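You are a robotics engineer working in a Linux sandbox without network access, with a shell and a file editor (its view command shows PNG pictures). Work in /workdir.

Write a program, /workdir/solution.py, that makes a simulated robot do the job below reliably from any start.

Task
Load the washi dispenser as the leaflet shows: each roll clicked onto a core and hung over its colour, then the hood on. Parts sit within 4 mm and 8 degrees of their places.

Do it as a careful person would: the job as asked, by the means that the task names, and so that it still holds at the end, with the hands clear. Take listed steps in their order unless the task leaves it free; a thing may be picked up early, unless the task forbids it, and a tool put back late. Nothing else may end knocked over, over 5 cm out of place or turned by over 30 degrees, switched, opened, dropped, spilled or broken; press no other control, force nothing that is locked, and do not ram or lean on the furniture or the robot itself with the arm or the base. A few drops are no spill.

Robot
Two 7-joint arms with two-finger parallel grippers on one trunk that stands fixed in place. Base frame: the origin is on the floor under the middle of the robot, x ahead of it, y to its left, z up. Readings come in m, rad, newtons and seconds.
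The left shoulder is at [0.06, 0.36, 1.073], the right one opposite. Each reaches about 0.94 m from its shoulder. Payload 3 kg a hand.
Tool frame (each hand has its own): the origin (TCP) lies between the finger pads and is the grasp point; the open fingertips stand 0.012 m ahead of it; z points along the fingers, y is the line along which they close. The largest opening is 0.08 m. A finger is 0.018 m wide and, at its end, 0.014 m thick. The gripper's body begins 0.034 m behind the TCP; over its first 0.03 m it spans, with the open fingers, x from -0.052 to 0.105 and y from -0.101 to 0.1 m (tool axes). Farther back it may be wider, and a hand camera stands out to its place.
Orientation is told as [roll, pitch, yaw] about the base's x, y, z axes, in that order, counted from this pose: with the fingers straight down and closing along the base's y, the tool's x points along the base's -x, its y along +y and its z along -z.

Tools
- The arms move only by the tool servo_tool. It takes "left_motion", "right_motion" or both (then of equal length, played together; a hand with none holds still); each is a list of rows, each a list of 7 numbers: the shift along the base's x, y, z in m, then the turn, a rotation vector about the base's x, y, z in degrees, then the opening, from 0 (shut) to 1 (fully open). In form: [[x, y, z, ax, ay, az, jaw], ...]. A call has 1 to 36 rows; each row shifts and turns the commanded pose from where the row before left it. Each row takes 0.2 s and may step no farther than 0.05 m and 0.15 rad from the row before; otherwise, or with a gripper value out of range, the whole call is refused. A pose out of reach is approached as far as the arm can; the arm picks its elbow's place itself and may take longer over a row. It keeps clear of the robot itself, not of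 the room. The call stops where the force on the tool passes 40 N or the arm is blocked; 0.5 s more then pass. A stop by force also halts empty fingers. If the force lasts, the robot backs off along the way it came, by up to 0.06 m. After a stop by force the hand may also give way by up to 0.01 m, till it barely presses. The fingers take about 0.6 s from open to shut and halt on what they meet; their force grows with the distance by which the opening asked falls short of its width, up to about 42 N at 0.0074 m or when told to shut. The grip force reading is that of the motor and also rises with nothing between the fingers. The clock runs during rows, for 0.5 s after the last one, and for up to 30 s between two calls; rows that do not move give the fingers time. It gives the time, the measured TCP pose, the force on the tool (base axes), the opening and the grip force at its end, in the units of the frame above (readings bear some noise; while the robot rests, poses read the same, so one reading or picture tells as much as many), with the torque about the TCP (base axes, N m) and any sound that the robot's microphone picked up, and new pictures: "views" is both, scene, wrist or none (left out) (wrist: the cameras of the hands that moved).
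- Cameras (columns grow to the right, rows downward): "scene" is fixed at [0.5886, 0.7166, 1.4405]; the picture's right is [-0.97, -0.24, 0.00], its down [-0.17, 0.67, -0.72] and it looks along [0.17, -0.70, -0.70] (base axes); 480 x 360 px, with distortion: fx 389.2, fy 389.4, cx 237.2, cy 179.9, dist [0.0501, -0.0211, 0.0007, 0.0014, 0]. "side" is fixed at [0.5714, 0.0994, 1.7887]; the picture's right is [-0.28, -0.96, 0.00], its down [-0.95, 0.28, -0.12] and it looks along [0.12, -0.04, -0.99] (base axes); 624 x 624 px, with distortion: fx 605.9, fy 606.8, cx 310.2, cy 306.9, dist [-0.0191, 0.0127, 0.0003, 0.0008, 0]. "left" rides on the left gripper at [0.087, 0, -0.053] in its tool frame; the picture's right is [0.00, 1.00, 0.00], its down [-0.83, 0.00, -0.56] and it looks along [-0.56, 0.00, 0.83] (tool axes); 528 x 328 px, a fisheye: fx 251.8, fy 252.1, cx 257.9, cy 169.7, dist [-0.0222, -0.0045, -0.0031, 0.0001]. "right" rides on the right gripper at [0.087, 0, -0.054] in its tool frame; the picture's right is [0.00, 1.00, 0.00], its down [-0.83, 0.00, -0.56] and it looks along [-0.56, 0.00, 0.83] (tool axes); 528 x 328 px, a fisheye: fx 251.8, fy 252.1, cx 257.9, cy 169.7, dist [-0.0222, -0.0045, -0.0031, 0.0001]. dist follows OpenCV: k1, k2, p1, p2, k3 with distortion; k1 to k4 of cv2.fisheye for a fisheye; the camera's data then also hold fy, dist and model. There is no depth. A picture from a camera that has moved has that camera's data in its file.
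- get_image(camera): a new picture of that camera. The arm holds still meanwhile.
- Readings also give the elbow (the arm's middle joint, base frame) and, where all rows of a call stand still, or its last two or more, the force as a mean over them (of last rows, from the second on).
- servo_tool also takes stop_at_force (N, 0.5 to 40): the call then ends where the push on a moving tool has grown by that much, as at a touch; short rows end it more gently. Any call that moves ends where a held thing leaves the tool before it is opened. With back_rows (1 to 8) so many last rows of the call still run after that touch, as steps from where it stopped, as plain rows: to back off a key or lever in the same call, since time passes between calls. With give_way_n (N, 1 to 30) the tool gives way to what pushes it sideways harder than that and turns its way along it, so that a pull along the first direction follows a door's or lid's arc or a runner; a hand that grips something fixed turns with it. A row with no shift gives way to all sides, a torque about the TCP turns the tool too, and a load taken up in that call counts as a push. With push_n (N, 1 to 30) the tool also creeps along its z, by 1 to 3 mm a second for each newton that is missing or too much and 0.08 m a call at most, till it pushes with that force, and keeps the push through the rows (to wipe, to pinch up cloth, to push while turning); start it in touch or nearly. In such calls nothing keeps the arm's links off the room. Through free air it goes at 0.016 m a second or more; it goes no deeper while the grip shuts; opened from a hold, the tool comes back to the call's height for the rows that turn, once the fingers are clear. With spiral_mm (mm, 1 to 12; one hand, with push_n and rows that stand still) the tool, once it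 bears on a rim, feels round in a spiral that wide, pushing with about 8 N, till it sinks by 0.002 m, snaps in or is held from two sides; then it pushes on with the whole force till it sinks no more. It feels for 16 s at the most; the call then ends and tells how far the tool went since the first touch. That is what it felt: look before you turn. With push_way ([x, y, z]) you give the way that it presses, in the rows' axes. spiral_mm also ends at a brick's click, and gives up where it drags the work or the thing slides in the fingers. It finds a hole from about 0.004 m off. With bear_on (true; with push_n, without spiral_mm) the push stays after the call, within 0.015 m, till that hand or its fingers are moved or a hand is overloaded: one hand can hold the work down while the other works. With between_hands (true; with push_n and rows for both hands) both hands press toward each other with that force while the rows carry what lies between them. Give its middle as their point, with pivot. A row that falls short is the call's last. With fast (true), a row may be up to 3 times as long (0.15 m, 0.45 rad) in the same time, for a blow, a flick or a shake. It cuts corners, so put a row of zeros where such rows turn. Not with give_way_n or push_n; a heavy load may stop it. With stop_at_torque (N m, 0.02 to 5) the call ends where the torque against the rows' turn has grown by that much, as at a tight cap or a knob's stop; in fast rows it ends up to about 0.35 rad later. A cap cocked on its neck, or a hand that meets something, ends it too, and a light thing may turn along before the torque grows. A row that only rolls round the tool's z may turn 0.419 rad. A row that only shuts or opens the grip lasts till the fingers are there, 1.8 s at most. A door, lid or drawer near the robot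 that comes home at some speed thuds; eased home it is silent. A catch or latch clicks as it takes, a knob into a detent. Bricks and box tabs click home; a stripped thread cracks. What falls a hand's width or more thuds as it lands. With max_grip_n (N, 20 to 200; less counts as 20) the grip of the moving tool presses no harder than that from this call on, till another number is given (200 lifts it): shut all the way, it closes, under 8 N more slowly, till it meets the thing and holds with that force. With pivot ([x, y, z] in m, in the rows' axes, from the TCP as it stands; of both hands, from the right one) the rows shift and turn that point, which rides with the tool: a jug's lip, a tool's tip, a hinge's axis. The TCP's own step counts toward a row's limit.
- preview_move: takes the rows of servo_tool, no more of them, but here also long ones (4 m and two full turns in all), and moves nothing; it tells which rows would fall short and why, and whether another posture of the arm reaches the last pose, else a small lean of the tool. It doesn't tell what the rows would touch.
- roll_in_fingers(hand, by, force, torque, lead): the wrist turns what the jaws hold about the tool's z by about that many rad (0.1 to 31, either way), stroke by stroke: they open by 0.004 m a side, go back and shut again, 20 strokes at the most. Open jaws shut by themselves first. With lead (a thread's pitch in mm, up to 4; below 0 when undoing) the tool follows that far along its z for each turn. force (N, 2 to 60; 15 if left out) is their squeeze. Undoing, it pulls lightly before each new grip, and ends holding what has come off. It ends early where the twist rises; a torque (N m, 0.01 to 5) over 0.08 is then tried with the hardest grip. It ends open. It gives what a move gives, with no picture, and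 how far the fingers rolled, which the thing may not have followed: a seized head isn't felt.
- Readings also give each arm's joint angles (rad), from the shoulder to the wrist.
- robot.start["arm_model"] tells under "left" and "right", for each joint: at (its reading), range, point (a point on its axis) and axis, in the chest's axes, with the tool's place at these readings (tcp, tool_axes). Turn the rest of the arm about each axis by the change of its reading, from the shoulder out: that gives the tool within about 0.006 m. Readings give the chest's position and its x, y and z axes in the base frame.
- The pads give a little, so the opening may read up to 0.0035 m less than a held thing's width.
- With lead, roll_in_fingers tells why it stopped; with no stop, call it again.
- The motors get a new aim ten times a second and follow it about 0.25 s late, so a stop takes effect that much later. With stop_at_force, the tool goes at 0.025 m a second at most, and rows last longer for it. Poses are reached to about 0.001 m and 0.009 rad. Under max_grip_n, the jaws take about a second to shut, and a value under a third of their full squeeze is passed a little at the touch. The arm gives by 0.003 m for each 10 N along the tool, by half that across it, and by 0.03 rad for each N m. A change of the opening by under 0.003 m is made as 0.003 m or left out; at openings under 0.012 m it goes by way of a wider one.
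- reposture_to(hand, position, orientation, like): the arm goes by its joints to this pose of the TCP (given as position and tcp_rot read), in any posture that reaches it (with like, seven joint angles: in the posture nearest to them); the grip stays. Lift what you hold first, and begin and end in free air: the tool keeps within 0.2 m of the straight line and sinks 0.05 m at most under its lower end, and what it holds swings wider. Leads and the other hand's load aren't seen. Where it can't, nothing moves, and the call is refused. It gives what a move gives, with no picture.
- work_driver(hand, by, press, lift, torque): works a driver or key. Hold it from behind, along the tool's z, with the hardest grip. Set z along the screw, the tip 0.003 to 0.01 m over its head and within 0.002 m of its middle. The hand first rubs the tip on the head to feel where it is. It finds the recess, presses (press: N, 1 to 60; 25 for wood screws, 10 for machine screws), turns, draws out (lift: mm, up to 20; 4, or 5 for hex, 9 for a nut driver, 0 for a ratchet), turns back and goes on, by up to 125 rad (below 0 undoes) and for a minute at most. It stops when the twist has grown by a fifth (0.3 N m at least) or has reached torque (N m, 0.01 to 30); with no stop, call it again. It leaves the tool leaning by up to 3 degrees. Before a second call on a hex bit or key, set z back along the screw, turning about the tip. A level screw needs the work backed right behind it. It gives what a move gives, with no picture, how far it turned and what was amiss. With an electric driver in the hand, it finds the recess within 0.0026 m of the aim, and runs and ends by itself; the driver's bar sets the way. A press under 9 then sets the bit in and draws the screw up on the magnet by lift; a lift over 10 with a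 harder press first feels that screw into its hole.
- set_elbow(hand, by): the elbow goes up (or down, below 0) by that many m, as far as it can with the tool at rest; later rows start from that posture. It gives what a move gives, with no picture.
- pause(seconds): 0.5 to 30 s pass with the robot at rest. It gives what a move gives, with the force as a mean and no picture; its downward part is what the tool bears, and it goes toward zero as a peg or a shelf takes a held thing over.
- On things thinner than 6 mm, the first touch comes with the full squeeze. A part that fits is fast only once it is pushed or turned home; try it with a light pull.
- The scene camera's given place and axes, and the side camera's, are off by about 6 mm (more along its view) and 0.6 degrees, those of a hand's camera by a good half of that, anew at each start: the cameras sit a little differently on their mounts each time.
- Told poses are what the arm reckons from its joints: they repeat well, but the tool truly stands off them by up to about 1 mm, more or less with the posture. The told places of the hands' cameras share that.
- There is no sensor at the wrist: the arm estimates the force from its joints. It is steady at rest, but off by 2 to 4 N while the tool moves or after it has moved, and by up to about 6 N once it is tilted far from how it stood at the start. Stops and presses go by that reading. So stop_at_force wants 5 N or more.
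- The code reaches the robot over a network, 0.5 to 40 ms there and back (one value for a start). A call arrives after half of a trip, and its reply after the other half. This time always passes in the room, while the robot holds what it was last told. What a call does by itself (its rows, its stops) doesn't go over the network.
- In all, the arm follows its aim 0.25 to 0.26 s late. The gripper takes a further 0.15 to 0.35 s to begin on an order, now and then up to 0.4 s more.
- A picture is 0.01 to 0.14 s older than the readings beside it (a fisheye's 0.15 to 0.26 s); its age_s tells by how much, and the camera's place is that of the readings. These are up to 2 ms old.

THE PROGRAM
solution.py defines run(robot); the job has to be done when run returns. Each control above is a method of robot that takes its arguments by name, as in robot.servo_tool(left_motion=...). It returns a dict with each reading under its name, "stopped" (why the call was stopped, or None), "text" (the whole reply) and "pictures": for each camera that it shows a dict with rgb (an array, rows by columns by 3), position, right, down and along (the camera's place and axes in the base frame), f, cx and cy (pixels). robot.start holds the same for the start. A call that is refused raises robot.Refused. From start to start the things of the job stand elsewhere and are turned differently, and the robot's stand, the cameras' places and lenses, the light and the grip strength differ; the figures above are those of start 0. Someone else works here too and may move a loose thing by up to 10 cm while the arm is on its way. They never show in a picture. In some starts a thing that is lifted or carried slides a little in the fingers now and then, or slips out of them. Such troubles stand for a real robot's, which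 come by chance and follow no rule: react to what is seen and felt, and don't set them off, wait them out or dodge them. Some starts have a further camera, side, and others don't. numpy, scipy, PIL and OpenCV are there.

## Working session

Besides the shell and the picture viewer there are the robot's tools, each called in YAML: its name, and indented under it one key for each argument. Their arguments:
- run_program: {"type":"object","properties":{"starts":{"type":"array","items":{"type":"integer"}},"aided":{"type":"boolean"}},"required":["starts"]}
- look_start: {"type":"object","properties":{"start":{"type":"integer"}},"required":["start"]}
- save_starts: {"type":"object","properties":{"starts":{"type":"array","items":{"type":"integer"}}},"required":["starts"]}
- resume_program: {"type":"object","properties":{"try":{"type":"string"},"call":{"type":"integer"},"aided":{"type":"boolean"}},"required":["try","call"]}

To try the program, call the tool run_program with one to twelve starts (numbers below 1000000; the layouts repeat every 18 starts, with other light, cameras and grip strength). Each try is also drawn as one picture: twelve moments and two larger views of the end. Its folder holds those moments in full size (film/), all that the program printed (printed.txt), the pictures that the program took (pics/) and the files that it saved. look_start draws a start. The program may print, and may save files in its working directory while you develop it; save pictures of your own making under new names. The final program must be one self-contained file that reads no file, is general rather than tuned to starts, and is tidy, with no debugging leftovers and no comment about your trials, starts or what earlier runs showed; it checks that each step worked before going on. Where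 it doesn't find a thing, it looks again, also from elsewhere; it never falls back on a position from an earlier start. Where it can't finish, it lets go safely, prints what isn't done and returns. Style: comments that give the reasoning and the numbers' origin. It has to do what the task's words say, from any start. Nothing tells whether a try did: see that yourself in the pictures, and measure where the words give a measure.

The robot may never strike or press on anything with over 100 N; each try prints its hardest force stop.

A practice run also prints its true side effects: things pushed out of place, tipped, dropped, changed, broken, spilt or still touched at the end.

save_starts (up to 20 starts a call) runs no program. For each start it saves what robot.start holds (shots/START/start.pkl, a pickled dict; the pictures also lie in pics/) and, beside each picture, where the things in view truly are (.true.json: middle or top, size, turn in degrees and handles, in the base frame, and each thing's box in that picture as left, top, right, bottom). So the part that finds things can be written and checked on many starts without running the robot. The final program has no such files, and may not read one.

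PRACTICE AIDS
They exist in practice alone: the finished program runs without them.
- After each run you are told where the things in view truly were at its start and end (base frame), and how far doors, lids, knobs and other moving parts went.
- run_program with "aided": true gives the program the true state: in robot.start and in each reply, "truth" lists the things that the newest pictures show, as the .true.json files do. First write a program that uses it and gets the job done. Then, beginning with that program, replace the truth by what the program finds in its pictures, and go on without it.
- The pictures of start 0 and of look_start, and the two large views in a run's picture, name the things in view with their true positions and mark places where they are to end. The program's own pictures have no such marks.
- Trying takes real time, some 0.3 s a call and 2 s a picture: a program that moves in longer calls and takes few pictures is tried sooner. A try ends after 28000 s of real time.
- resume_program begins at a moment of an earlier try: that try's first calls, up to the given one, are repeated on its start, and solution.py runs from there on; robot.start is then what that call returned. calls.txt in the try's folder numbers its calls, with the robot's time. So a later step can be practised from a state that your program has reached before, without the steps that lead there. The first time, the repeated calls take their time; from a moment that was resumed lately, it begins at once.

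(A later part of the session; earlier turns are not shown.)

```bash
cd /workdir && cat src/g_job.py
```

```text
# ---------------------------------------------------------------------------------------------------------------------
# The job
# ---------------------------------------------------------------------------------------------------------------------
# Angles between the fingers and a thing's axis, and what each costs. A lean buys reach but leaves less pad on the rim.
FROM_ABOVE = {0: 0, -12: 0.6, 12: 0.6, -24: 1.6, 24: 1.6, -33: 3, -45: 6, 45: 6}
ACROSS = {side * (90 + lean): cost for side in (-1, 1) for lean, cost in ((0, 0), (-10, 1), (10, 1), (-20, 3), (20, 3))}
HALF_WAY = {-45: 0, -38: 1, 45: 1.5, 54: 1.5, -54: 1.5, -135: 1, -126: 1.5, 135: 1, 126: 1.5, -90: 3, 90: 3}
EITHER_END = {**FROM_ABOVE, **{lean + 180: cost for lean, cost in FROM_ABOVE.items()}}
CARRY_STEP = 30 * MM        # 0.15 m/s with something in the hand
HIGH = 0.19                 # over the board: a move by the joints may sink 0.05 m, and the hood on is 0.09 m tall
# Where to aim, try by try, in the dispenser's axes: twice where the picture says, then 2 mm (the play) around that.
SECOND_TRIES = np.array([(0, 0, 0), (0, 0, 0), (2, 0, 0), (-2, 0, 0), (0, 2, 0), (0, -2, 0)]) * MM


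class Dropped(Exception):
    """The hand has lost what it held."""


class Job:
    def __init__(self, robot):
        self.arms = [Arm(robot, "left"), Arm(robot, "right")]
        self.scene = Scene()
        self.eyes = Eyes(robot, self.arms, self.scene)
        self.planner = Planner(self.arms, self.scene)

    def do(self):
        """Takes one step after another, each chosen by how things stand. Without trouble there are about 25."""
        self.survey()
        for _ in range(100):
            waiting = [roll for roll in self.scene.rolls if not roll.placed]
            if self.scene.missing():
                self.find(self.scene.missing()[0])
            elif waiting:
                # They go in the leaflet's order; only a roll that no grip can get at waits for the others to make room.
                if not any(self.advance(roll) for roll in waiting):
                    raise Unfinished(f"no grip gets at the {waiting[0].name}")
            elif not self.scene.hood.placed:
                self.cover()
            else:
                return
        raise Unfinished("too many steps went wrong")

    # -- getting about --------------------------------------------------------------------------------------------

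    def high(self, pose):
        return raised(pose, max(0, self.scene.board[2, 3] + HIGH - pose[2, 3]))

    def travel(self, arm, goal, q_goal, onward=()):
        """Brings the empty hand to the goal, in a posture from which it can go on through the stops `onward`."""
        self.park(self.planner.other(arm))
        stops = self.planner.free_way(arm, goal, q_goal, onward)
        if stops is not None:
            return arm.move(*stops)
        arm.move(self.high(arm.aim))
        return self.swing(arm, self.high(goal), arm.chain.moved(q_goal, self.high(goal))) and arm.move(goal)

    def swing(self, arm, goal, q_goal, splits=2):
        """Goes by the joints, which takes the tool on a curve. Where that swings out too far, it goes in halves."""
        postures = np.linspace(arm.q, q_goal, 15)
        tools = arm.chain.forward(postures)[0]
        if (not splits or self.planner.hand_clearance(tools, arm.opening).min() > 15 * MM) and arm.reposture(goal, q_goal):
            return True
        middle = shift((arm.aim[:3, 3] + goal[:3, 3]) / 2 - tools[7, :3, 3]) @ tools[7]
        return (splits > 0 and self.swing(arm, middle, arm.chain.moved(postures[7], middle), splits - 1)
                and self.swing(arm, goal, q_goal, splits - 1))

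    def park(self, arm):
        if distance(arm.aim, PARKED[arm.side]) > 0.02:
            arm.move(self.high(arm.aim))
            if not self.swing(arm, PARKED[arm.side], self.planner.parked[arm]):
                arm.move(PARKED[arm.side])

    def look(self, point, yaw, lean, reach, arms=None):
        """A view of the point from the given side, as a list that is empty if no arm has a pose for it."""
        choices = []
        for arm in arms or self.arms:
            cost, tool, q = self.planner.viewpoint(arm, point, yaw, lean, reach)
            choices.append((cost + (distance(arm.aim, PARKED[arm.side]) < 0.02), arm, tool, q))     # rather the one at work
        cost, arm, tool, q = min(choices, key=lambda choice: choice[0])
        return [self.eyes.view(arm)] if np.isfinite(cost) and self.travel(arm, tool, q) else []

    def look_around(self, point, arms=None):
        """Views from two sides, 70 degrees apart, which tell depth as one cannot."""
        return self.look(point, -35, 0, 0.2, arms) + self.look(point, 35, 0, 0.2, arms)

    # -- finding things -------------------------------------------------------------------------------------------

    def survey(self):
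        scene = self.scene
        for x, y, z, lean in ((0.5, 0.2, 1.12, 15), (0.45, 0.22, 1.18, 5), (0.58, 0.22, 1.1, 25)):
            for arm, side in zip(self.arms, (1, -1)):
                arm.opening = FULL_OPENING
                arm.move(shift((x, side * y, z)) @ spin(Y, lean) @ DOWN)
            views = self.calibrate([self.eyes.view(arm) for arm in self.arms])
            if views:
                break
            self.withdraw()
        else:
            raise Unfinished("the board with the dispenser was not found")
        self.find_cores(views)
        for thing in scene.missing():
            found = self.eyes.search(thing, views, thorough=False)
            if found:
                thing.pose = found.pose
                if found.agreement < thing.sure - 0.1:
                    thing.lose()

    def calibrate(self, overview):
        """Shows each camera its half of the table, and the dispenser from all sides. Returns the views, or None."""
        scene = self.scene
        found = self.eyes.find_board(overview) and self.eyes.search(scene.dispenser, overview, thorough=False)
        if not found or found.agreement < 0.3:
            return None
        scene.dispenser.pose = found.pose
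        views, edges = [], []
        for arm, side, places in zip(self.arms, (1, -1), ((0.26, 0.04), (-0.38, -0.17))):
            for y in places:
                views += self.look(apply(scene.board, np.array([[0.045, y, 0]]))[0], 0, 15, 0.3, [arm])
            own = []
            for yaw, lean in ((30, 35), (-10, -22), (-70, -10), (-90, 30), (-40, 10), (10, 5), (50, 0)):
                if len(own) < 4:
                    for view in self.look(found.pose[:3, 3], side * yaw, lean, 0.22, [arm]):
                        views.append(view)
                        own += filter(None, [self.eyes.gauge(view)])
            if len(own) < 3:
                return None
            edges += own
        return views if self.eyes.calibrate(edges, overview) else None

    def find_cores(self, views):
        """Takes more views along the board until they show a core for every roll."""
        cores = self.eyes.find_cores(views)
        for y, yaw in grid((0.24, 0.08, -0.08, -0.24), (0, -50)):
            if len(cores) < len(COLOURS):
                views = views + self.look(apply(self.scene.board, np.array([[0, y, SEAT_Z]]))[0], yaw, 15, 0.24)
                cores = self.eyes.find_cores(views)
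        self.scene.cores, self.scene.posts = cores, list(cores)

    def check_posts(self):
        """Looks at every post again, as a core that is still needed may have been overlooked."""
        for post in self.scene.posts:
            views = self.look_around(post[:3, 3])
            if views and self.eyes.core(views, post) is not None:
                self.scene.cores.append(post)
        if not self.scene.cores:
            raise Unfinished("no core is left on the posts")

    def find(self, thing):
        """Looks for a missing thing, first around where it was and then all over the table, until it is sure."""
        board = self.scene.board
        places = [(point, 0, 0.3) for point in apply(board, grid((0.1, -0.1), (0, -0.22, -0.44, 0.22, 0.44), (0,)))]
        places += [(point, yaw, 0.25) for point, _, _ in places for yaw in (-60, 60)]
        if thing.last is not None:
            places[:0] = [(np.append(thing.last[:2], board[2, 3]), yaw, 0.26) for yaw in (0, -50, 50)]
        for point, yaw, reach in places:
            views = self.look(point, yaw, 15, reach)
            found = views and self.eyes.search(thing, views, thorough=True)
            if found and found.agreement > thing.sure - 0.25:
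                # Only close pictures taken after that one count, since the thing may still have been on the move.
                views = self.look_around(found.pose[:3, 3])
                found = views and self.eyes.search(thing, views, thorough=True)
                if found and found.agreement > thing.sure - 0.1:
                    self.scene.update(thing, found.pose)
                    return
        raise Unfinished(f"the {thing.name} was not found")

    # -- what every move of a thing shares ------------------------------------------------------------------------

    def pick(self, thing, plan, views):
        """Takes the thing after a last look. Returns False, with the hand empty and clear, if that failed."""
        arm, planned = plan.arm, thing.pose
        hover = raised(plan.take, HOVER)
        arm.opening = thing.opening
        if self.travel(arm, hover, arm.chain.moved(plan.q, hover), [plan.take, *plan.stops()]):
            view = self.eyes.view(arm)
            if self.eyes.confirm(thing, [view, *views]):
                self.eyes.review(view, but=thing)
            # The plan holds as long as the change is within the room that it left around the hand.
            if self.scene.missing() or distance(planned, thing.pose) > 4 * MM:
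                return False
            frame = thing.nearest_like(thing.pose, planned)
            if turn_between(frame, planned) > 6:
                return False
            take = self.planner.backed_off(frame @ shift(-plan.grip[:3, 3]) @ plan.grip, thing, frame)
            if arm.move(raised(take, 25 * MM)) and not arm.feel(take, 12):
                arm.jaws(0)
                if abs(arm.width - thing.width) < 6 * MM:
                    plan.take, plan.grip = take, np.linalg.inv(frame) @ arm.pose
                    return True
                self.let_go(thing, arm)
            arm.move(hover)
        self.planner.failed[arm].append(plan.take)
        return False

    @staticmethod
    def let_go(thing, arm):
        """Opens in two stages, so that the thing comes to rest between the pads before they leave it."""
        arm.jaws(min(max(arm.width + 2 * MM, thing.width), thing.opening))
        arm.jaws(thing.opening)

    @staticmethod
    def check_grip(thing, arm):
        if "left the tool" in (arm.stopped or "") or abs(arm.width - thing.width) > 8 * MM:
            raise Dropped

    def carry(self, thing, arm, *stops):
        arrived = arm.move(*stops, step=CARRY_STEP)
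        self.check_grip(thing, arm)
        return arrived

    def lower(self, thing, arm, put, near):
        """Lowers the held thing, by feel from `near` over its place. Returns how far over its place it came to rest."""
        if self.carry(thing, arm, raised(put, near)):
            arm.feel(raised(put, -4 * MM), 6)
            self.check_grip(thing, arm)
        return arm.pose[2, 3] - put[2, 3]

    def bring(self, thing, plan, aim, near, slack, fasten=None, views=()):
        """Takes the thing, sets it on its target and lets go. Returns whether it got there.

        `aim` finds the target in a view from over it. The thing is there when it comes to rest no more than `slack`
        too high and `fasten`, if given, has worked. Where that fails, the thing goes back to where it came from.
        """
        if not self.pick(thing, plan, views):
            return False
        arm, held = plan.arm, np.linalg.inv(plan.grip)
        axes = self.scene.dispenser.pose[:3, :3]
        done = False
        try:
            stops = [*plan.stops()[:2], raised(plan.put, thing.hover)]
            for offset in SECOND_TRIES:
                if not self.carry(thing, arm, *stops):
                    break
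                view = self.eyes.view(arm)
                found = thing.in_hand(view, held)
                if found.agreement > thing.sure - 0.2:
                    held = np.linalg.inv(view.tool) @ found.pose
                target = aim(view)
                if target is None:
                    break
                put = shift(axes @ offset) @ thing.nearest_like(target, plan.put @ held) @ np.linalg.inv(held)
                if turn_between(put, plan.put) > 20:
                    break       # it has turned in the fingers by more than the plan left room for
                done = self.lower(thing, arm, put, near) < slack and (fasten is None or fasten(arm, put))
                if done:
                    break
                stops = [raised(arm.aim, put[2, 3] + thing.hover - arm.aim[2, 3])]
            if not done:
                self.planner.failed[arm].append(plan.put)
                put = shift(thing.pose[:3, 3] - (plan.take @ held)[:3, 3]) @ plan.take
                self.carry(thing, arm, *(raised(pose, plan.height - pose[2, 3]) for pose in (arm.aim, put)))
                self.lower(thing, arm, put, 25 * MM)
            thing.pose = arm.pose @ held
        except Dropped:
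            done = False
            thing.lose(arm.pose)
        self.let_go(thing, arm)
        arm.move(raised(arm.aim, HOVER))
        return done

    def set_down(self, roll, plan):
        self.bring(roll, plan, lambda view: plan.target, near=12 * MM, slack=5 * MM)

    def over_dispenser(self, thing, view):
        """The place of a roll or the hood, from a new measure of the dispenser; None if that has gone."""
        return self.scene.place(thing) if self.eyes.confirm(self.scene.dispenser, [view]) else None

    # -- the rolls ------------------------------------------------------------------------------------------------

    def advance(self, roll):
        """Tries the roll's next step. Returns False, having done nothing, if there is no way to."""
        return self.toward_bay(roll) if roll.cored else self.toward_core(roll)

    def toward_core(self, roll):
        if not self.scene.cores:
            self.check_posts()
        # The best core is the one that is easiest to take again, and of equals the one with the shortest way.
        cores = np.array(self.scene.cores)
        costs = self.planner.ease(roll, cores, HALF_WAY) + distance(cores, self.scene.dispenser.pose) / 0.1
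        costs[distance(cores, roll.pose) < ROLL_R] = 0      # a roll that has fallen onto a core stays with that one
        for index in np.argsort(costs):
            pressers = [arm for arm in self.arms if self.planner.ease(roll, cores[[index]], FROM_ABOVE, [arm])[0] < 6]
            if not pressers:
                continue
            # A roll that is awkward for the arm that reaches the core is first laid where that arm has it easy.
            if (self.planner.ease(roll, [roll.pose], FROM_ABOVE, pressers)[0] > 4
                    and self.shift_aside(roll, FROM_ABOVE, FROM_ABOVE, pressers)):
                return True
            plan = self.planner.plan(roll, FROM_ABOVE, [(0, cores[index])])
            if plan:
                self.give_core(roll, plan, index)
                return True
        return False

    def shift_aside(self, roll, leans, next_leans, next_arms):
        """Lays the roll flat on a free spot, if there is one where the next grip is easier."""
        def ease(frames):
            return 2 * self.planner.ease(roll, frames, next_leans, next_arms)

        lying = spin(X, 180 * (roll.pose[2, 2] < 0 and roll.cored))
        lying = raised(lying, -apply(lying, roll.outline())[:, 2].min())
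        spots = [(cost, shift(spot) @ lying) for cost, spot in self.scene.free_spots(roll, roll.pose[:3, 3], 45 * MM)]
        plan = self.planner.plan(roll, leans, spots, ease)
        if plan is None or ease([plan.target])[0] + 2 > ease([roll.pose])[0]:
            return False
        self.set_down(roll, plan)
        return True

    def give_core(self, roll, plan, index):
        """Presses the roll onto the core. It is fast when the click was heard, or when the core came up with it."""
        bare = False

        def aim(view):
            """If the post is bare, the core may be stuck in the roll; lowering the roll tells."""
            nonlocal bare
            core = self.eyes.core([view], plan.target)
            bare = core is None
            return plan.target if bare else core

        def click(arm, put):
            heard = arm.text
            if not arm.stopped:
                return False        # the roll met nothing
            if arm.pose[2, 3] - put[2, 3] > 5 * MM:     # the catch is 2 mm short of home, so this is the hub's edge
                arm.seek_hole()
                heard = arm.text
                put = raised(arm.pose, put[2, 3] - arm.pose[2, 3])
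                if arm.pose[2, 3] - put[2, 3] > 5 * MM:
                    return False
            # Harder and harder, up to just under the 40 N at which the arm stops; it gives 3 mm for each 10 N.
            for force in (23, 28, 33, 37):
                if "snap" not in heard:
                    arm.feel(raised(put, -17 * MM), force)
                    self.check_grip(roll, arm)
                    heard = arm.text
                    arm.play(way(arm.aim, [put]))
            return "snap" in heard or bare

        if self.bring(roll, plan, aim, near=22 * MM, slack=HUB_TOP + ROLL_HALF + 3 * MM, fasten=click):
            roll.cored, roll.last = True, None
        if roll.cored or bare:
            del self.scene.cores[index]

    def toward_bay(self, roll):
        """Hangs the roll; or first stands it on its rim near its bay, if all that costs less than the grip as it is."""
        bay = self.scene.place(roll)
        hangers = [arm for arm in self.arms if np.isfinite(self.planner.ease(roll, [bay], ACROSS, [arm])[0])]
        if not hangers:
            return False

        def ease(frames):
            return self.planner.ease(roll, frames, ACROSS, hangers)

        direct, detour = self.planner.plan(roll, ACROSS, [(0, bay)]), None
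        worth = ease([roll.pose])[0] if direct else np.inf
        if worth > 4:
            stands = [(cost + abs(yaw) / 45, shift(spot + ROLL_R * Z) @ spin(Z, yaw) @ shift(-bay[:3, 3]) @ bay)
                      for cost, spot in self.scene.free_spots(roll, bay[:3, 3], 40 * MM) for yaw in range(-135, 181, 45)]
            detour = self.planner.plan(roll, HALF_WAY, stands, ease)
        if detour and detour.cost < worth:
            self.set_down(roll, detour)
        elif direct:
            if self.bring(roll, direct, lambda view: self.over_dispenser(roll, view), near=36 * MM, slack=3 * MM):
                self.check_hung([roll], [self.eyes.view(direct.arm)])
        else:
            return self.shift_aside(roll, EITHER_END, HALF_WAY, self.arms)
        return True

    def check_hung(self, rolls, views):
        """Holds the rolls against their bays, with 1 mm and 2 degrees less than the task allows for what is mismeasured."""
        if self.eyes.confirm(self.scene.dispenser, views):
            for roll in rolls:
                bay = self.scene.place(roll)
                roll.placed = (self.eyes.confirm(roll, views) and distance(roll.pose, bay) < 3 * MM
                               and angle(roll.pose[:3, 2], bay[:3, 2]) < 6)

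    # -- the hood -------------------------------------------------------------------------------------------------

    def cover(self):
        scene, hood = self.scene, self.scene.hood
        if distance(hood.pose, scene.place(hood)) > 0.03:       # else it is on, but badly, and veils the rolls
            self.check_hung(scene.rolls, self.look_around(scene.dispenser.pose[:3, 3] + AXLE_Z * Z))
            if scene.missing() or not all(roll.placed for roll in scene.rolls):
                return
        views = self.look_around(hood.pose[:3, 3] - 0.04 * Z)
        if not self.eyes.confirm(hood, views):
            return
        plan = self.planner.plan(hood, FROM_ABOVE, [(0, scene.place(hood))])
        if plan is None:
            raise Unfinished("no grip gets at the hood")
        # The plinth is 5 mm high, so a hood that stops half of that too high stands on it and not around it.
        if self.bring(hood, plan, lambda view: self.over_dispenser(hood, view), hood.hover, 2.5 * MM, views=views):
            seat = scene.place(hood)[:3, 3]
            knob = hood.knob(self.look_around(seat - 0.02 * Z), seat)
            # With one wall on the plinth the knob would be 2.5 mm too high, and the lean would put it 7 mm aside.
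            # Too low it cannot be, though glare on its top may make it look so.
            miss = knob.pose[:3, 3] - seat
            hood.placed = knob.agreement > 0.3 and np.hypot(*miss[:2]) < 4 * MM and miss[2] < 2 * MM

    # -- the end --------------------------------------------------------------------------------------------------

    def withdraw(self):
        """Sets down what a hand may still hold, and brings both hands clear."""
        for arm in self.arms if self.scene.board is not None else ():
            if arm.opening == 0:
                arm.feel(raised(arm.aim, self.scene.board[2, 3] + 15 * MM - arm.aim[2, 3]), 6)
                arm.jaws(Roll.opening)
            self.park(arm)


def run(robot):
    job = Job(robot)
    try:
        job.do()
    except (Unfinished, robot.Refused) as reason:
        undone = [thing.name for thing in (*job.scene.rolls, job.scene.hood) if not thing.placed]
        print(f"Not finished: {reason}. Not in place: {', '.join(undone)}.")
    finally:
        job.withdraw()
```

```bash
cd /workdir && cat src/d_things.py; cat dev/log.py dev/stress.py dev/vis2.py dev/ed.py sum.sh
```

```text
# ---------------------------------------------------------------------------------------------------------------------
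# The things: how each looks, what room it takes and how it is held
# ---------------------------------------------------------------------------------------------------------------------
BOARD_PARTS = [Part(box(BOARD_HALF, 0, -BOARD_THICK), "wood", side=-1)]
FLANGE = Part(drum(FLANGE_R, FLANGE_Z, -ROLL_HALF), "white")
CORE_PARTS = [FLANGE, Part(drum(HUB_R, -ROLL_HALF, HUB_TOP), "white")]
KNOB_PARTS = [Part(drum(KNOB_R, *KNOB_Z), "yellow"), Part(drum(STEM_R, HOOD_ROOF, KNOB_Z[0]), "yellow")]


class Thing:
    """Something loose. While it is missing, `pose` is None and `last` tells where to begin looking.

    A search begins with patches of `material` about `radius` in size at each of the `heights` over the floor, the
    likeliest first. `spread` is how far a guess may be off (see fit), `sure` the agreement that settles the matter.
    """
    pose = last = None
    placed = False

    def lose(self, pose=None):
        self.last, self.pose, self.placed = (self.pose if pose is None else pose)[:3, 3], None, False

    def twins(self, pose):
        """Other poses that look much the same."""
        return []


class Dispenser(Thing):
    name = "dispenser"
    material, radius, heights = "wood", PLATE[1], (PLATE[2],)
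    spread, sure = (3, 3, 0.3, 0, 0, 2), 0.5

    @staticmethod
    def parts():
        patches = [Part(box((PATCH_HALF, PATCH_HALF), PLINTH[2]) + (PATCH_X, y, 0), colour)
                   for colour, y in zip(COLOURS, BAY_Y)]
        return [Part(box(PLATE, PLATE[2]), "wood", skirt=PLATE[2]), *patches]

    def guesses(self, views, point, thorough):
        poses = [upright(point - PLATE[2] * Z, yaw) for yaw in range(0, 360, 4)]
        return scan(self.parts(), views, poses, grid(span(0.03, 0.005), span(0.04, 0.005), (0,)), 5 * MM)

    @staticmethod
    def uprights(pose):
        return block(pose, UPRIGHT[0], 3 * BAY_PITCH + UPRIGHT[1], UPRIGHT[2])

    def blocks(self):
        return [block(self.pose, *PLATE[:2], PLINTH[2]), self.uprights(self.pose)]


class Roll(Thing):
    radius, heights = 27 * MM, np.array([9, 22, 41, 58]) * MM   # lying, standing, on a post, on top of the bays
    spread, sure = (4, 4, 4, 8, 8, 0), 0.65
    width, opening = 2 * ROLL_R, 64 * MM        # 10 mm to spare on either side
    symmetry, turn_cost = 10, 0                 # any of the hand's turns will do
    least_back = 3 * MM
    hover = 48 * MM         # held this far over its place, it hides neither a core nor a bay

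    def __init__(self, colour):
        self.material, self.name = colour, colour + " roll"
        self.cored = False

    def parts(self, width=np.inf):
        tape = drum(ROLL_R, -ROLL_HALF, ROLL_HALF)
        cards = [drum(CARD_R, side * (ROLL_HALF + 0.01 * MM)) for side in (1, -1)]
        if self.cored:
            pins = [drum(PIN_R, HUB_TOP, PIN_Z), drum(PIN_R, -PIN_Z, FLANGE_Z)]
            return [Part(tape, self.material), FLANGE, *(Part(corners, "white") for corners in [cards[0], *pins])]
        # Without a core the roll goes oval in a grip of that width, along y. The pads make it read 1.5 mm short.
        oval = (1, min(1, (width + 1.5 * MM) / self.width), 1)
        return [Part(tape * oval, self.material), *(Part(corners * oval, "white") for corners in cards)]

    def guesses(self, views, point, thorough):
        tilts = range(0, 181 if self.cored else 91, 18) if thorough or self.cored else (0, 15)
        poses = [upright(point, azimuth, tilt) for tilt in tilts
                 for azimuth in np.linspace(0, 360, 1 + round(15 * np.sin(np.radians(tilt))), endpoint=False)]
        shifts = grid(span(0.015, 0.003), span(0.015, 0.003), span(0.006, 0.006))
        return scan(self.parts(), views, poses, shifts, 2.5 * MM, count=3)

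    def twins(self, pose):
        # Which side the flange is on is known from the post, until the roll has once gone missing.
        return [pose @ spin(X, 180)] if self.cored and self.last is not None else []

    def in_hand(self, view, held):
        """The pads centre a roll and square it up; it can only slide and turn in their plane."""
        parts = self.parts(view.width)
        guess = view.tool @ shift(held[:3, 3] * (1, 0, 1)) @ spin(Y, np.degrees(np.arctan2(held[0, 2], held[2, 2])))
        shifts = grid(span(0.014, 0.002), (0,), span(0.014, 0.002)) @ view.tool[:3, :3].T
        others = scan(parts, [view], [guess @ spin(Y, turn) for turn in span(24, 4)], shifts, 1.5 * MM, count=4)
        found = best_fit(parts, [view], [guess, *others], self.spread)
        view.cover(apply(found.pose, parts[0].corners))
        return found

    def outline(self):
        pins = [(0, 0, -PIN_Z), (0, 0, PIN_Z)] if self.cored else np.empty((0, 3))
        return np.vstack([drum(ROLL_R, -ROLL_HALF, ROLL_HALF, count=12), pins])

    def blocks(self):
        frame = around(self.pose[:3, 3], self.pose[:3, 2])
        cos, sin = abs(frame[2, 2]), abs(frame[2, 0])
        half_x = ROLL_R * cos + (ROLL_HALF + MM) * sin
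        top = (self.outline() @ frame[2, :3]).max()
        return [block(frame, half_x, ROLL_R, top, min(half_x, ROLL_R) * cos)]

    @staticmethod
    def over_ground(scene, frames, points):
        """How high the points are over what the fingertips must not touch, and which way is up."""
        on_plinth = clearance(points[..., None, :] * (1, 1, 0), scene.dispenser.blocks()[:1]) < 4 * MM
        return points[..., 2] - scene.floor_height(points, margin=4 * MM) - on_plinth * (PLINTH[2] + MM), Z

    @staticmethod
    def nearest_like(target, pose):
        """Of the poses that come to the same as the target, the one least turned from `pose`."""
        return aligned(pose, target[:3, 3], target[:3, 2])


class Hood(Thing):
    name = "hood"
    material, radius, heights = "yellow", 13 * MM, np.array([73, 90, 110, 130, 55, 35]) * MM     # of its knob
    spread, sure = (3, 3, 3, 2, 4, 2), 0.55
    width, opening = 20 * MM, 46 * MM
    symmetry, turn_cost = 180, 2        # with the jaws along its length, the camera sees both its ends
    least_back = 0.0
    hover = 65 * MM         # its rim is then 12 mm over the hung rolls

    @staticmethod
    def parts(width=None):
        # The eye looks through two walls, but through only one where it sees out of the open bottom.
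        rim = HOOD_FOOT + 1.2 * MM      # where the rounded edge shows
        return [Part(box(HOOD_HALF, rim, HOOD_ROOF), "glass"), Part(box(HOOD_HALF - HOOD_WALL, rim), "glass", side=-1),
                *KNOB_PARTS]

    @staticmethod
    def knob(views, point):
        pose, = scan(KNOB_PARTS, views, [shift(point)], grid(*[span(0.012, 0.002)] * 3), 2 * MM)
        return fit(KNOB_PARTS, views, pose, (3, 3, 3, 0, 0, 0))

    def guesses(self, views, point, thorough):
        knob = self.knob(views, point)
        if knob.agreement < 0.3:
            return []
        tilts = grid(span(90, 10), span(24, 12)) if thorough else grid(span(8, 4), (0,))
        poses = [knob.pose @ spin(Z, yaw) @ spin(X, nod) @ spin(Y, tilt)
                 for yaw in range(-90, 90, 6 if thorough else 4) for tilt, nod in tilts]
        return scan(self.parts()[:2], views[:2], poses, np.zeros((1, 3)), (6 if thorough else 4) * MM, count=4)

    def in_hand(self, view, held):
        """What lies behind the clear walls has stronger edges than they have, so only two motions are looked for:
        the knob sliding down between the pads, and the hood swinging about them."""
        guess, = scan(KNOB_PARTS, [view], [view.tool @ held], grid((0,), (0,), np.arange(-12, 3) * MM), 1.5 * MM)
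        guess = fit(KNOB_PARTS, [view], guess, (0.4, 0.4, 2, 0, 0, 0), reaches=NARROW).pose
        swings = [guess @ spin(held[1, :3], swing) for swing in span(4, 0.5)]
        others = scan(self.parts(), [view], swings, np.zeros((1, 3)), MM, count=2)
        return best_fit(self.parts(), [view], [guess, *others], (0.6, 0.6, 0.6, 0.4, 0.6, 0.4), reaches=NARROW)

    @staticmethod
    def outline():
        return grid(span(HOOD_HALF[0], 0.03), span(HOOD_HALF[1], 0.017), (HOOD_FOOT,))

    def blocks(self):
        frame = upright(self.pose[:3, 3], np.degrees(np.arctan2(-self.pose[0, 1], self.pose[1, 1])))
        corners = apply(np.linalg.inv(frame) @ self.pose, box(HOOD_HALF, HOOD_FOOT, HOOD_ROOF))
        low, high = corners.min(axis=0), corners.max(axis=0)
        return [block(frame @ shift((low + high) / 2), *(high - low) / 2),
                block(self.pose, KNOB_R, KNOB_R, KNOB_Z[1], KNOB_R)]

    @staticmethod
    def over_ground(scene, frames, points):
        """Here it is the roof that lies under the fingertips."""
        return apply(np.linalg.inv(frames), points)[..., 2] - HOOD_ROOF, frames[..., :3, 2]

    @staticmethod
    def nearest_like(target, pose):
        return min((target, target @ spin(Z, 180)), key=lambda each: turn_between(each, pose))


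class Scene:
    """Where the program believes things to be."""

    def __init__(self):
        self.board = None       # the middle of its top, y toward the cores
        self.posts = []         # the frame that a core has on each post
        self.cores = []         # the frames of the cores that are still free
        self.dispenser, self.rolls, self.hood = Dispenser(), [Roll(colour) for colour in COLOURS], Hood()
        self.things = [self.dispenser, *self.rolls, self.hood]

    def missing(self):
        return [thing for thing in self.things if thing.pose is None]

    def place(self, thing):
        """Where a roll or the hood is to end. The leaflet shows every flange toward the red end."""
        if thing is self.hood:
            return self.dispenser.pose @ shift((0, 0, PLATE[2] - HOOD_FOOT))
        return self.dispenser.pose @ upright((0, BAY_Y[self.rolls.index(thing)], AXLE_Z), -90, 90)

    def update(self, thing, pose):
        thing.pose = pose
        if thing is self.dispenser:
            for carried in self.things:
                if carried.placed:
                    carried.pose = self.place(carried)

    def floor_height(self, points, margin=0.0):
        """The height of the board or the table under the points."""
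        local = (points - self.board[:3, 3]) @ self.board[:3, :2]
        return self.board[2, 3] - BOARD_THICK * np.any(np.abs(local) > np.add(BOARD_HALF, margin), axis=-1)

    def floor(self):
        return [block(self.board, *BOARD_HALF, 0), block(self.board, 2, 2, -BOARD_THICK)]

    def room(self):
        """Fences: the table ends at a wall 0.24 m right of the board, and the leaflet leans back behind the board."""
        fences = [block(self.board @ shift((0, -BOARD_HALF[1] - 0.235 - 1, 0)), 2, 1, 2)]
        for top in np.arange(1, 5) * 0.065:     # four steps up the leaflet, which goes back by half its height
            fences.append(block(self.board @ shift((BOARD_HALF[0] + 0.07 + top / 2 + 0.5, 0, 0)), 0.5, 0.35, top))
        return fences

    def standing(self, *without):
        """What is known to stand on board and table."""
        blocks = [block(post, POST_R, POST_R, POST_TOP - SEAT_Z, POST_R) for post in self.posts]
        for core in self.cores:
            blocks += [block(core, FLANGE_R, FLANGE_R, HUB_TOP, FLANGE_R), block(core, 7 * MM, 7 * MM, PIN_Z)]
        for thing in self.things:
            if thing.pose is not None and thing not in without:
                blocks += thing.blocks()
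        return blocks

    def blocks(self, *without):
        """What the hands must clear. While a thing is missing it may stand anywhere, as tall as the hood when on."""
        return [block(self.board, 1, 1, KNOB_Z[1] - HOOD_FOOT + PLATE[2])] if self.missing() else self.standing(*without)

    def screens(self, thing):
        """What may hide the thing from the cameras."""
        if thing is self.hood:
            return []       # it is taller than all else, and a wall hidden here and there does no harm
        if thing is self.dispenser and thing.pose is not None:
            return self.standing(thing, self.hood) + [thing.uprights(thing.pose)]
        return self.standing(thing, self.hood)

    def free_spots(self, thing, near, room):
        """(cost, position) of spots on the board with that much room around them; the nearer, the cheaper."""
        spots = apply(self.board, grid(span(0.12, 0.02), span(0.32, 0.02), (0,)))
        gap = clearance(spots[:, None], self.blocks(thing))
        cost = np.linalg.norm(spots[:, :2] - near[:2], axis=1) / 0.1 + shortfall(gap, room + 25 * MM, room)
        return [(each, spot) for each, spot in zip(cost, spots) if np.isfinite(each)]




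# ---- development logging
def _wrap():
    import time, inspect, pickle, builtins, traceback
    out=open('log.txt','a',buffering=1)
    def log(*a): builtins.print(*a,file=out)
    np.set_printoptions(suppress=True,linewidth=200)
    S=dict(n=0,truth={},job=None,time=0,known={})
    def who(k=2): return '<'.join(f.function for f in inspect.stack()[k:k+6] if f.function not in('do','run','<listcomp>','<lambda>','<genexpr>','<module>','w','bring') and not f.function.startswith('_'))[:50]
    def wrap(cls,name,static=False):
        def deco(fn):
            orig=getattr(cls,name)
            def w(*a,**k): return fn(orig,*a,**k)
            setattr(cls,name,staticmethod(w) if static else w)
        return deco
    def note(reply):
        S['time']=reply.get('time',S['time'])
        for t in reply.get('truth') or []:
            if t['name']=='tape core': continue
            S['known'][t['name']]=t
    def tr(thing):
        n={'hood':'dust hood','dispenser':'washi dispenser'}.get(thing.name,thing.name.replace(' roll',' washi roll'))
        return S['truth'].get(n)
    def P(T): return '(%.4f %.4f %.4f t%.0f)'%(*T[:3,3],angle(T[:3,2],Z))
    def vs(thing,pose):
        t=tr(thing)
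        if not t or pose is None: return ''
        c=apply(pose,np.array([[0,0,{'hood':-0.033,'dispenser':0.023}.get(thing.name,0)]]))[0]
        y='' if 'roll' in thing.name else ' dyaw %.1f'%((np.degrees(np.arctan2(-pose[0,1],pose[1,1]))-t['yaw'])%180-90)
        e=(c-t['centre'])*1000
        return 'err %s tilt %s%s%s'%(e.round(1),t['tilt'],y,' !!!' if np.abs(e).max()>3 else '')
    @wrap(Arm,'play')
    def _a(orig,self,poses,**k):
        aim=poses[-1]; r=orig(self,poses,**k)
        x=[l for l in self.text.split('\n') if l and not l.startswith(('left','right','chest','time','stops so far'))]
        err=(self.pose-aim)[:3,3]*1000
        if x or k or np.abs(err).max()>2 or (len(poses)==1 and self.opening==0): log('      play',self.side,len(poses),*k.values(),'aim',aim[:3,3].round(4),'err',err.round(1),'F',S['F'],'w',self.width,[l[:70] for l in x] or '')
        return r
    @wrap(Arm,'read')
    def _b(orig,self,reply): orig(self,reply); note(reply); S['F']=reply[self.side+'_ft_force']
    @wrap(Arm,'reposture')
    def _c(orig,self,goal,like):
        robot=self.robot; S['why']=None
        class R:
            Refused=robot.Refused
            def reposture_to(_,**k):
                try: return robot.reposture_to(**k)
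                except robot.Refused as e: S['why']=str(e); raise
        self.robot=R(); q=self.q; r=orig(self,goal,like); self.robot=robot
        if not r: log('   !! reposture',self.side,goal[:3,3].round(3),self.stopped,S['why'],q.round(2),like.round(2))
        return r
    @wrap(Planner,'plan')
    def _d(orig,self,thing,leans,targets,then=None):
        t=time.process_time(); p=orig(self,thing,leans,targets,then)
        f=lambda T:'(%.3f %.3f %.3f yaw %.0f th %.0f sl %.0f)'%(*T[:3,3],np.degrees(np.arctan2(-T[0,1],T[1,1])),np.degrees(np.arcsin(T[2,0])),np.degrees(np.arcsin(T[2,1])))
        if p is not None or not who().startswith('toward_bay') or abs(thing.pose[2,2])<0.9: log('PLAN t=%.0f'%S['time'],who(),thing.name,'%.1fs'%(time.process_time()-t),'none' if p is None else f'{p.arm.side} cost {p.cost:.1f} {f(p.take)} -> {f(p.put)} h {p.height:.3f}')
        return p
    @wrap(Eyes,'view')
    def _e(orig,self,arm):
        class R:
            def get_image(_,camera): S['o']=robot.get_image(camera=camera); return S['o']
        robot=self.robot; self.robot=R(); v=orig(self,arm); self.robot=robot; S['n']+=1; o=S['o']; note(o)
        S['truth']={t['name']:t for t in o.get('truth') or []}; S['cores']=[t for t in o.get('truth') or [] if t['name']=='tape core']
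        log('  view',S['n'],who(),arm.side,arm.pose[:3,3].round(3))
        sc=self.scene
        pickle.dump(dict(pic=o['pictures'][arm.side],cam=arm.side,tool=arm.pose,width=arm.width,truth=o.get('truth'),tag=who(),mount=arm.mount,gains=arm.gains,
            board=sc.board,cores=sc.cores,posts=sc.posts,things={t.name:dict(vars(t)) for t in sc.things}),open(f"v{S['n']:03d}.pkl",'wb'))
        return v
    FITS=[]
    g=globals(); fit0=g['fit']
    def fit1(*a,**k):
        f=fit0(*a,**k); FITS.append(f); return f
    g['fit']=fit1
    def best(): 
        f=max(FITS,key=lambda f:f.evidence); return 'ag %.2f sight %.2f'%(f.agreement,f.sight)
    @wrap(Eyes,'confirm')
    def _f(orig,self,thing,views):
        FITS.clear(); old=thing.pose; r=orig(self,thing,views)
        log('    confirm',thing.name,r or '!!! LOST',best(),*([P(thing.pose),'moved %.1f mm %.1f deg'%(distance(old,thing.pose)*1000,angle(old[:3,2],thing.pose[:3,2])),vs(thing,thing.pose)] if r else [P(old),tr(thing) and (tr(thing)['centre'],tr(thing)['tilt'])]))
        return r
    @wrap(Eyes,'search')
    def _g(orig,self,thing,views,thorough):
        t=time.process_time(); f=orig(self,thing,views,thorough)
        log('    search',thing.name,'%.1fs'%(time.process_time()-t),f and '%s ag %.2f sight %.2f %s'%(P(f.pose),f.agreement,f.sight,vs(thing,f.pose) if thorough else ''), tr(thing) and thorough and (tr(thing)['centre'],tr(thing)['tilt']) or '')
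        return f
    @wrap(Eyes,'review')
    def _h(orig,self,view,but):
        orig(self,view,but)
        for t in self.scene.missing(): log('    !!! review lost',t.name,t.last.round(4),tr(t) and tr(t)['centre'])
    @wrap(Eyes,'calibrate')
    def _i(orig,self,edges,overview):
        r=orig(self,edges,overview); log('    calibrate',len(edges),r or '!!! FAILED',vs(self.scene.dispenser,self.scene.dispenser.pose)); return r
    @wrap(Eyes,'find_cores')
    def _j(orig,self,views):
        r=orig(self,views); log('    cores',len(r),'' if len(r)==6 else '!!!'); return r
    @wrap(Eyes,'core',True)
    def _k(orig,views,guess):
        r=orig(views,guess)
        if len(views)==1: log('    core','!!! none' if r is None else ((r-guess)[:3,3]*1000).round(1),'ag %.2f sight %.2f'%(FITS[-1].agreement,FITS[-1].sight))
        return r
    for cls in(Roll,Hood):
        @wrap(cls,'in_hand')
        def _l(orig,self,view,held):
            f=orig(self,view,held); G=view.tool@held
            log('    in_hand',self.name,'ag %.2f'%f.agreement,'slid',((f.pose-G)[:3,3]*1000).round(1),'turned %.1f'%(turn_between(G,f.pose) if self.name=='hood' else angle(G[:3,2],f.pose[:3,2])),vs(self,f.pose)); return f
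    @wrap(Hood,'knob',True)
    def _m(orig,views,point):
        f=orig(views,point)
        if who().startswith('cover'): log('    knob',((f.pose[:3,3]-point)*1000).round(1),'ag %.2f'%f.agreement)
        return f
    @wrap(Job,'lower')
    def _n(orig,self,thing,arm,put,near):
        h=orig(self,thing,arm,put,near); log('    lower %.1f'%(h*1000),'!!!' if h>0.0025 else ''); return h
    @wrap(Job,'pick')
    def _o(orig,self,thing,plan,views):
        r=orig(self,thing,plan,views)
        if not r: log('    !! pick failed',thing.name)
        return r
    @wrap(Job,'bring')
    def _p(orig,self,thing,plan,*a,**k):
        r=orig(self,thing,plan,*a,**k)
        if not r and thing.pose is None: log('    !!! missing after bring',thing.name)
        return r
    @wrap(Job,'check_hung')
    def _q(orig,self,rolls,views):
        orig(self,rolls,views)
        for r in rolls:
            if r.pose is not None and self.scene.dispenser.pose is not None:
                b=self.scene.place(r); log('    hung',r.name,r.placed or '!!! NOT',((r.pose-b)[:3,3]@self.scene.dispenser.pose[:3,:3]*1000).round(1),'%.1f'%angle(r.pose[:3,2],b[:3,2]))
    @wrap(Job,'do')
    def _r(orig,self):
        t=time.process_time()
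        try: orig(self); log('DONE t=%.0f cpu %.0f views %d'%(S['time'],time.process_time()-t,S['n']))
        except BaseException: log('!!! ENDED',traceback.format_exc()); raise
_wrap()


# ---- development only: lets things fall on purpose, to practise the recovery
def _stress(p_roll=0.3,p_hood=0.7):
    orig=Job.carry; S={}
    def carry(self,thing,arm,*stops):
        rng=S.setdefault('rng',np.random.default_rng(int(abs(self.scene.board[:3,3].sum())*1e7)+SEED))
        hood=thing.name=='hood'
        if len(stops)==3 and rng.random()<(p_hood if hood else p_roll) and S.get(thing.name,0)<(1 if hood else 3):
            S[thing.name]=S.get(thing.name,0)+1
            poses=way(arm.aim,stops,CARRY_STEP); poses=np.concatenate([poses]+[poses[-1:]]*5)
            k=int(rng.integers(2,len(poses)-4)); first=max(0,k-30)
            if first: arm.play(poses[:first])
            part=poses[first:k+4]; before=np.concatenate([arm.aim[None],part[:-1]])
            jaw=np.where(np.arange(first,k+4)<k,0,thing.opening/FULL_OPENING)
            rows=np.column_stack([part[:,:3,3]-before[:,:3,3],np.degrees(rotation_between(before,part)),jaw])
            arm.read(arm.robot.servo_tool(**{arm.side+'_motion':rows.tolist()})); arm.aim=arm.pose; arm.opening=thing.opening
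            print('   !!! STRESS drop',thing.name,getattr(thing,'cored',''),'row',k,'of',len(poses)-5,poses[k+1][:3,3].round(3),file=open('log.txt','a'))
            raise Dropped
        return orig(self,thing,arm,*stops)
    Job.carry=carry
SEED=0
_stress()
exec(open('dev/vis.py').read())
exec(compile(open('src/g_job.py').read(),'src/g_job.py','exec'))
def at(run,n):
    """view n of a new-style run, and the scene as it was believed then"""
    d=load(f'runs/{run}/v{n:03d}.pkl'); a=FArm(d['cam']); a.mount,a.gains,a.pose,a.width=d['mount'],d['gains'],d['tool'],d['width']
    v=View(a,d['pic']); v.d=d; sc=Scene(); sc.board,sc.cores,sc.posts=d['board'],d['cores'],d['posts']
    for t in sc.things: vars(t).update(d['things'][t.name])
    return v,sc
def raw(v,sc=2): return cv2.resize(v.lens['rgb'][...,::-1],None,fx=sc,fy=sc,interpolation=cv2.INTER_CUBIC)
def crop(im,v,p,half,sc):
    c=(v.project(p[None])[0]*sc).astype(int); im=np.pad(im,((half,half),(half,half),(0,0))); return im[c[1]:c[1]+2*half,c[0]:c[0]+2*half]
def planner_for(start,sc):
    st=load(f'shots/{start}/start.pkl'); st.setdefault('stopped',None); st.setdefault('text','')
    class R: pass
    R.start=st; job=Job(R); job.scene=sc; job.planner.scene=sc; job.eyes.scene=sc; return job
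def sub(path, old, new, count=1):
    s=open(path).read(); assert s.count(old)==count,(path,old,s.count(old)); open(path,'w').write(s.replace(old,new))
A,B,C,D,P,F,G=['/workdir/src/'+n+'.py' for n in('a_head','b_arm','c_vision','d_things','e_plan','f_eyes','g_job')]
#!/bin/bash
# summary of the runs with that number
for d in $(ls -dv /workdir/runs/$1_*); do echo "== $(basename $d) $(tail -1 $d/log.txt | cut -c1-100) | replans $(grep -c 'pick failed' $d/log.txt) refusals $(grep -c '!! reposture' $d/log.txt) | $(grep knob $d/log.txt | tr -s ' \n' ' ')"; grep -n -E '!!!|left the tool' $d/log.txt | cut -c1-${2:-170} | head -${3:-12}; done
```

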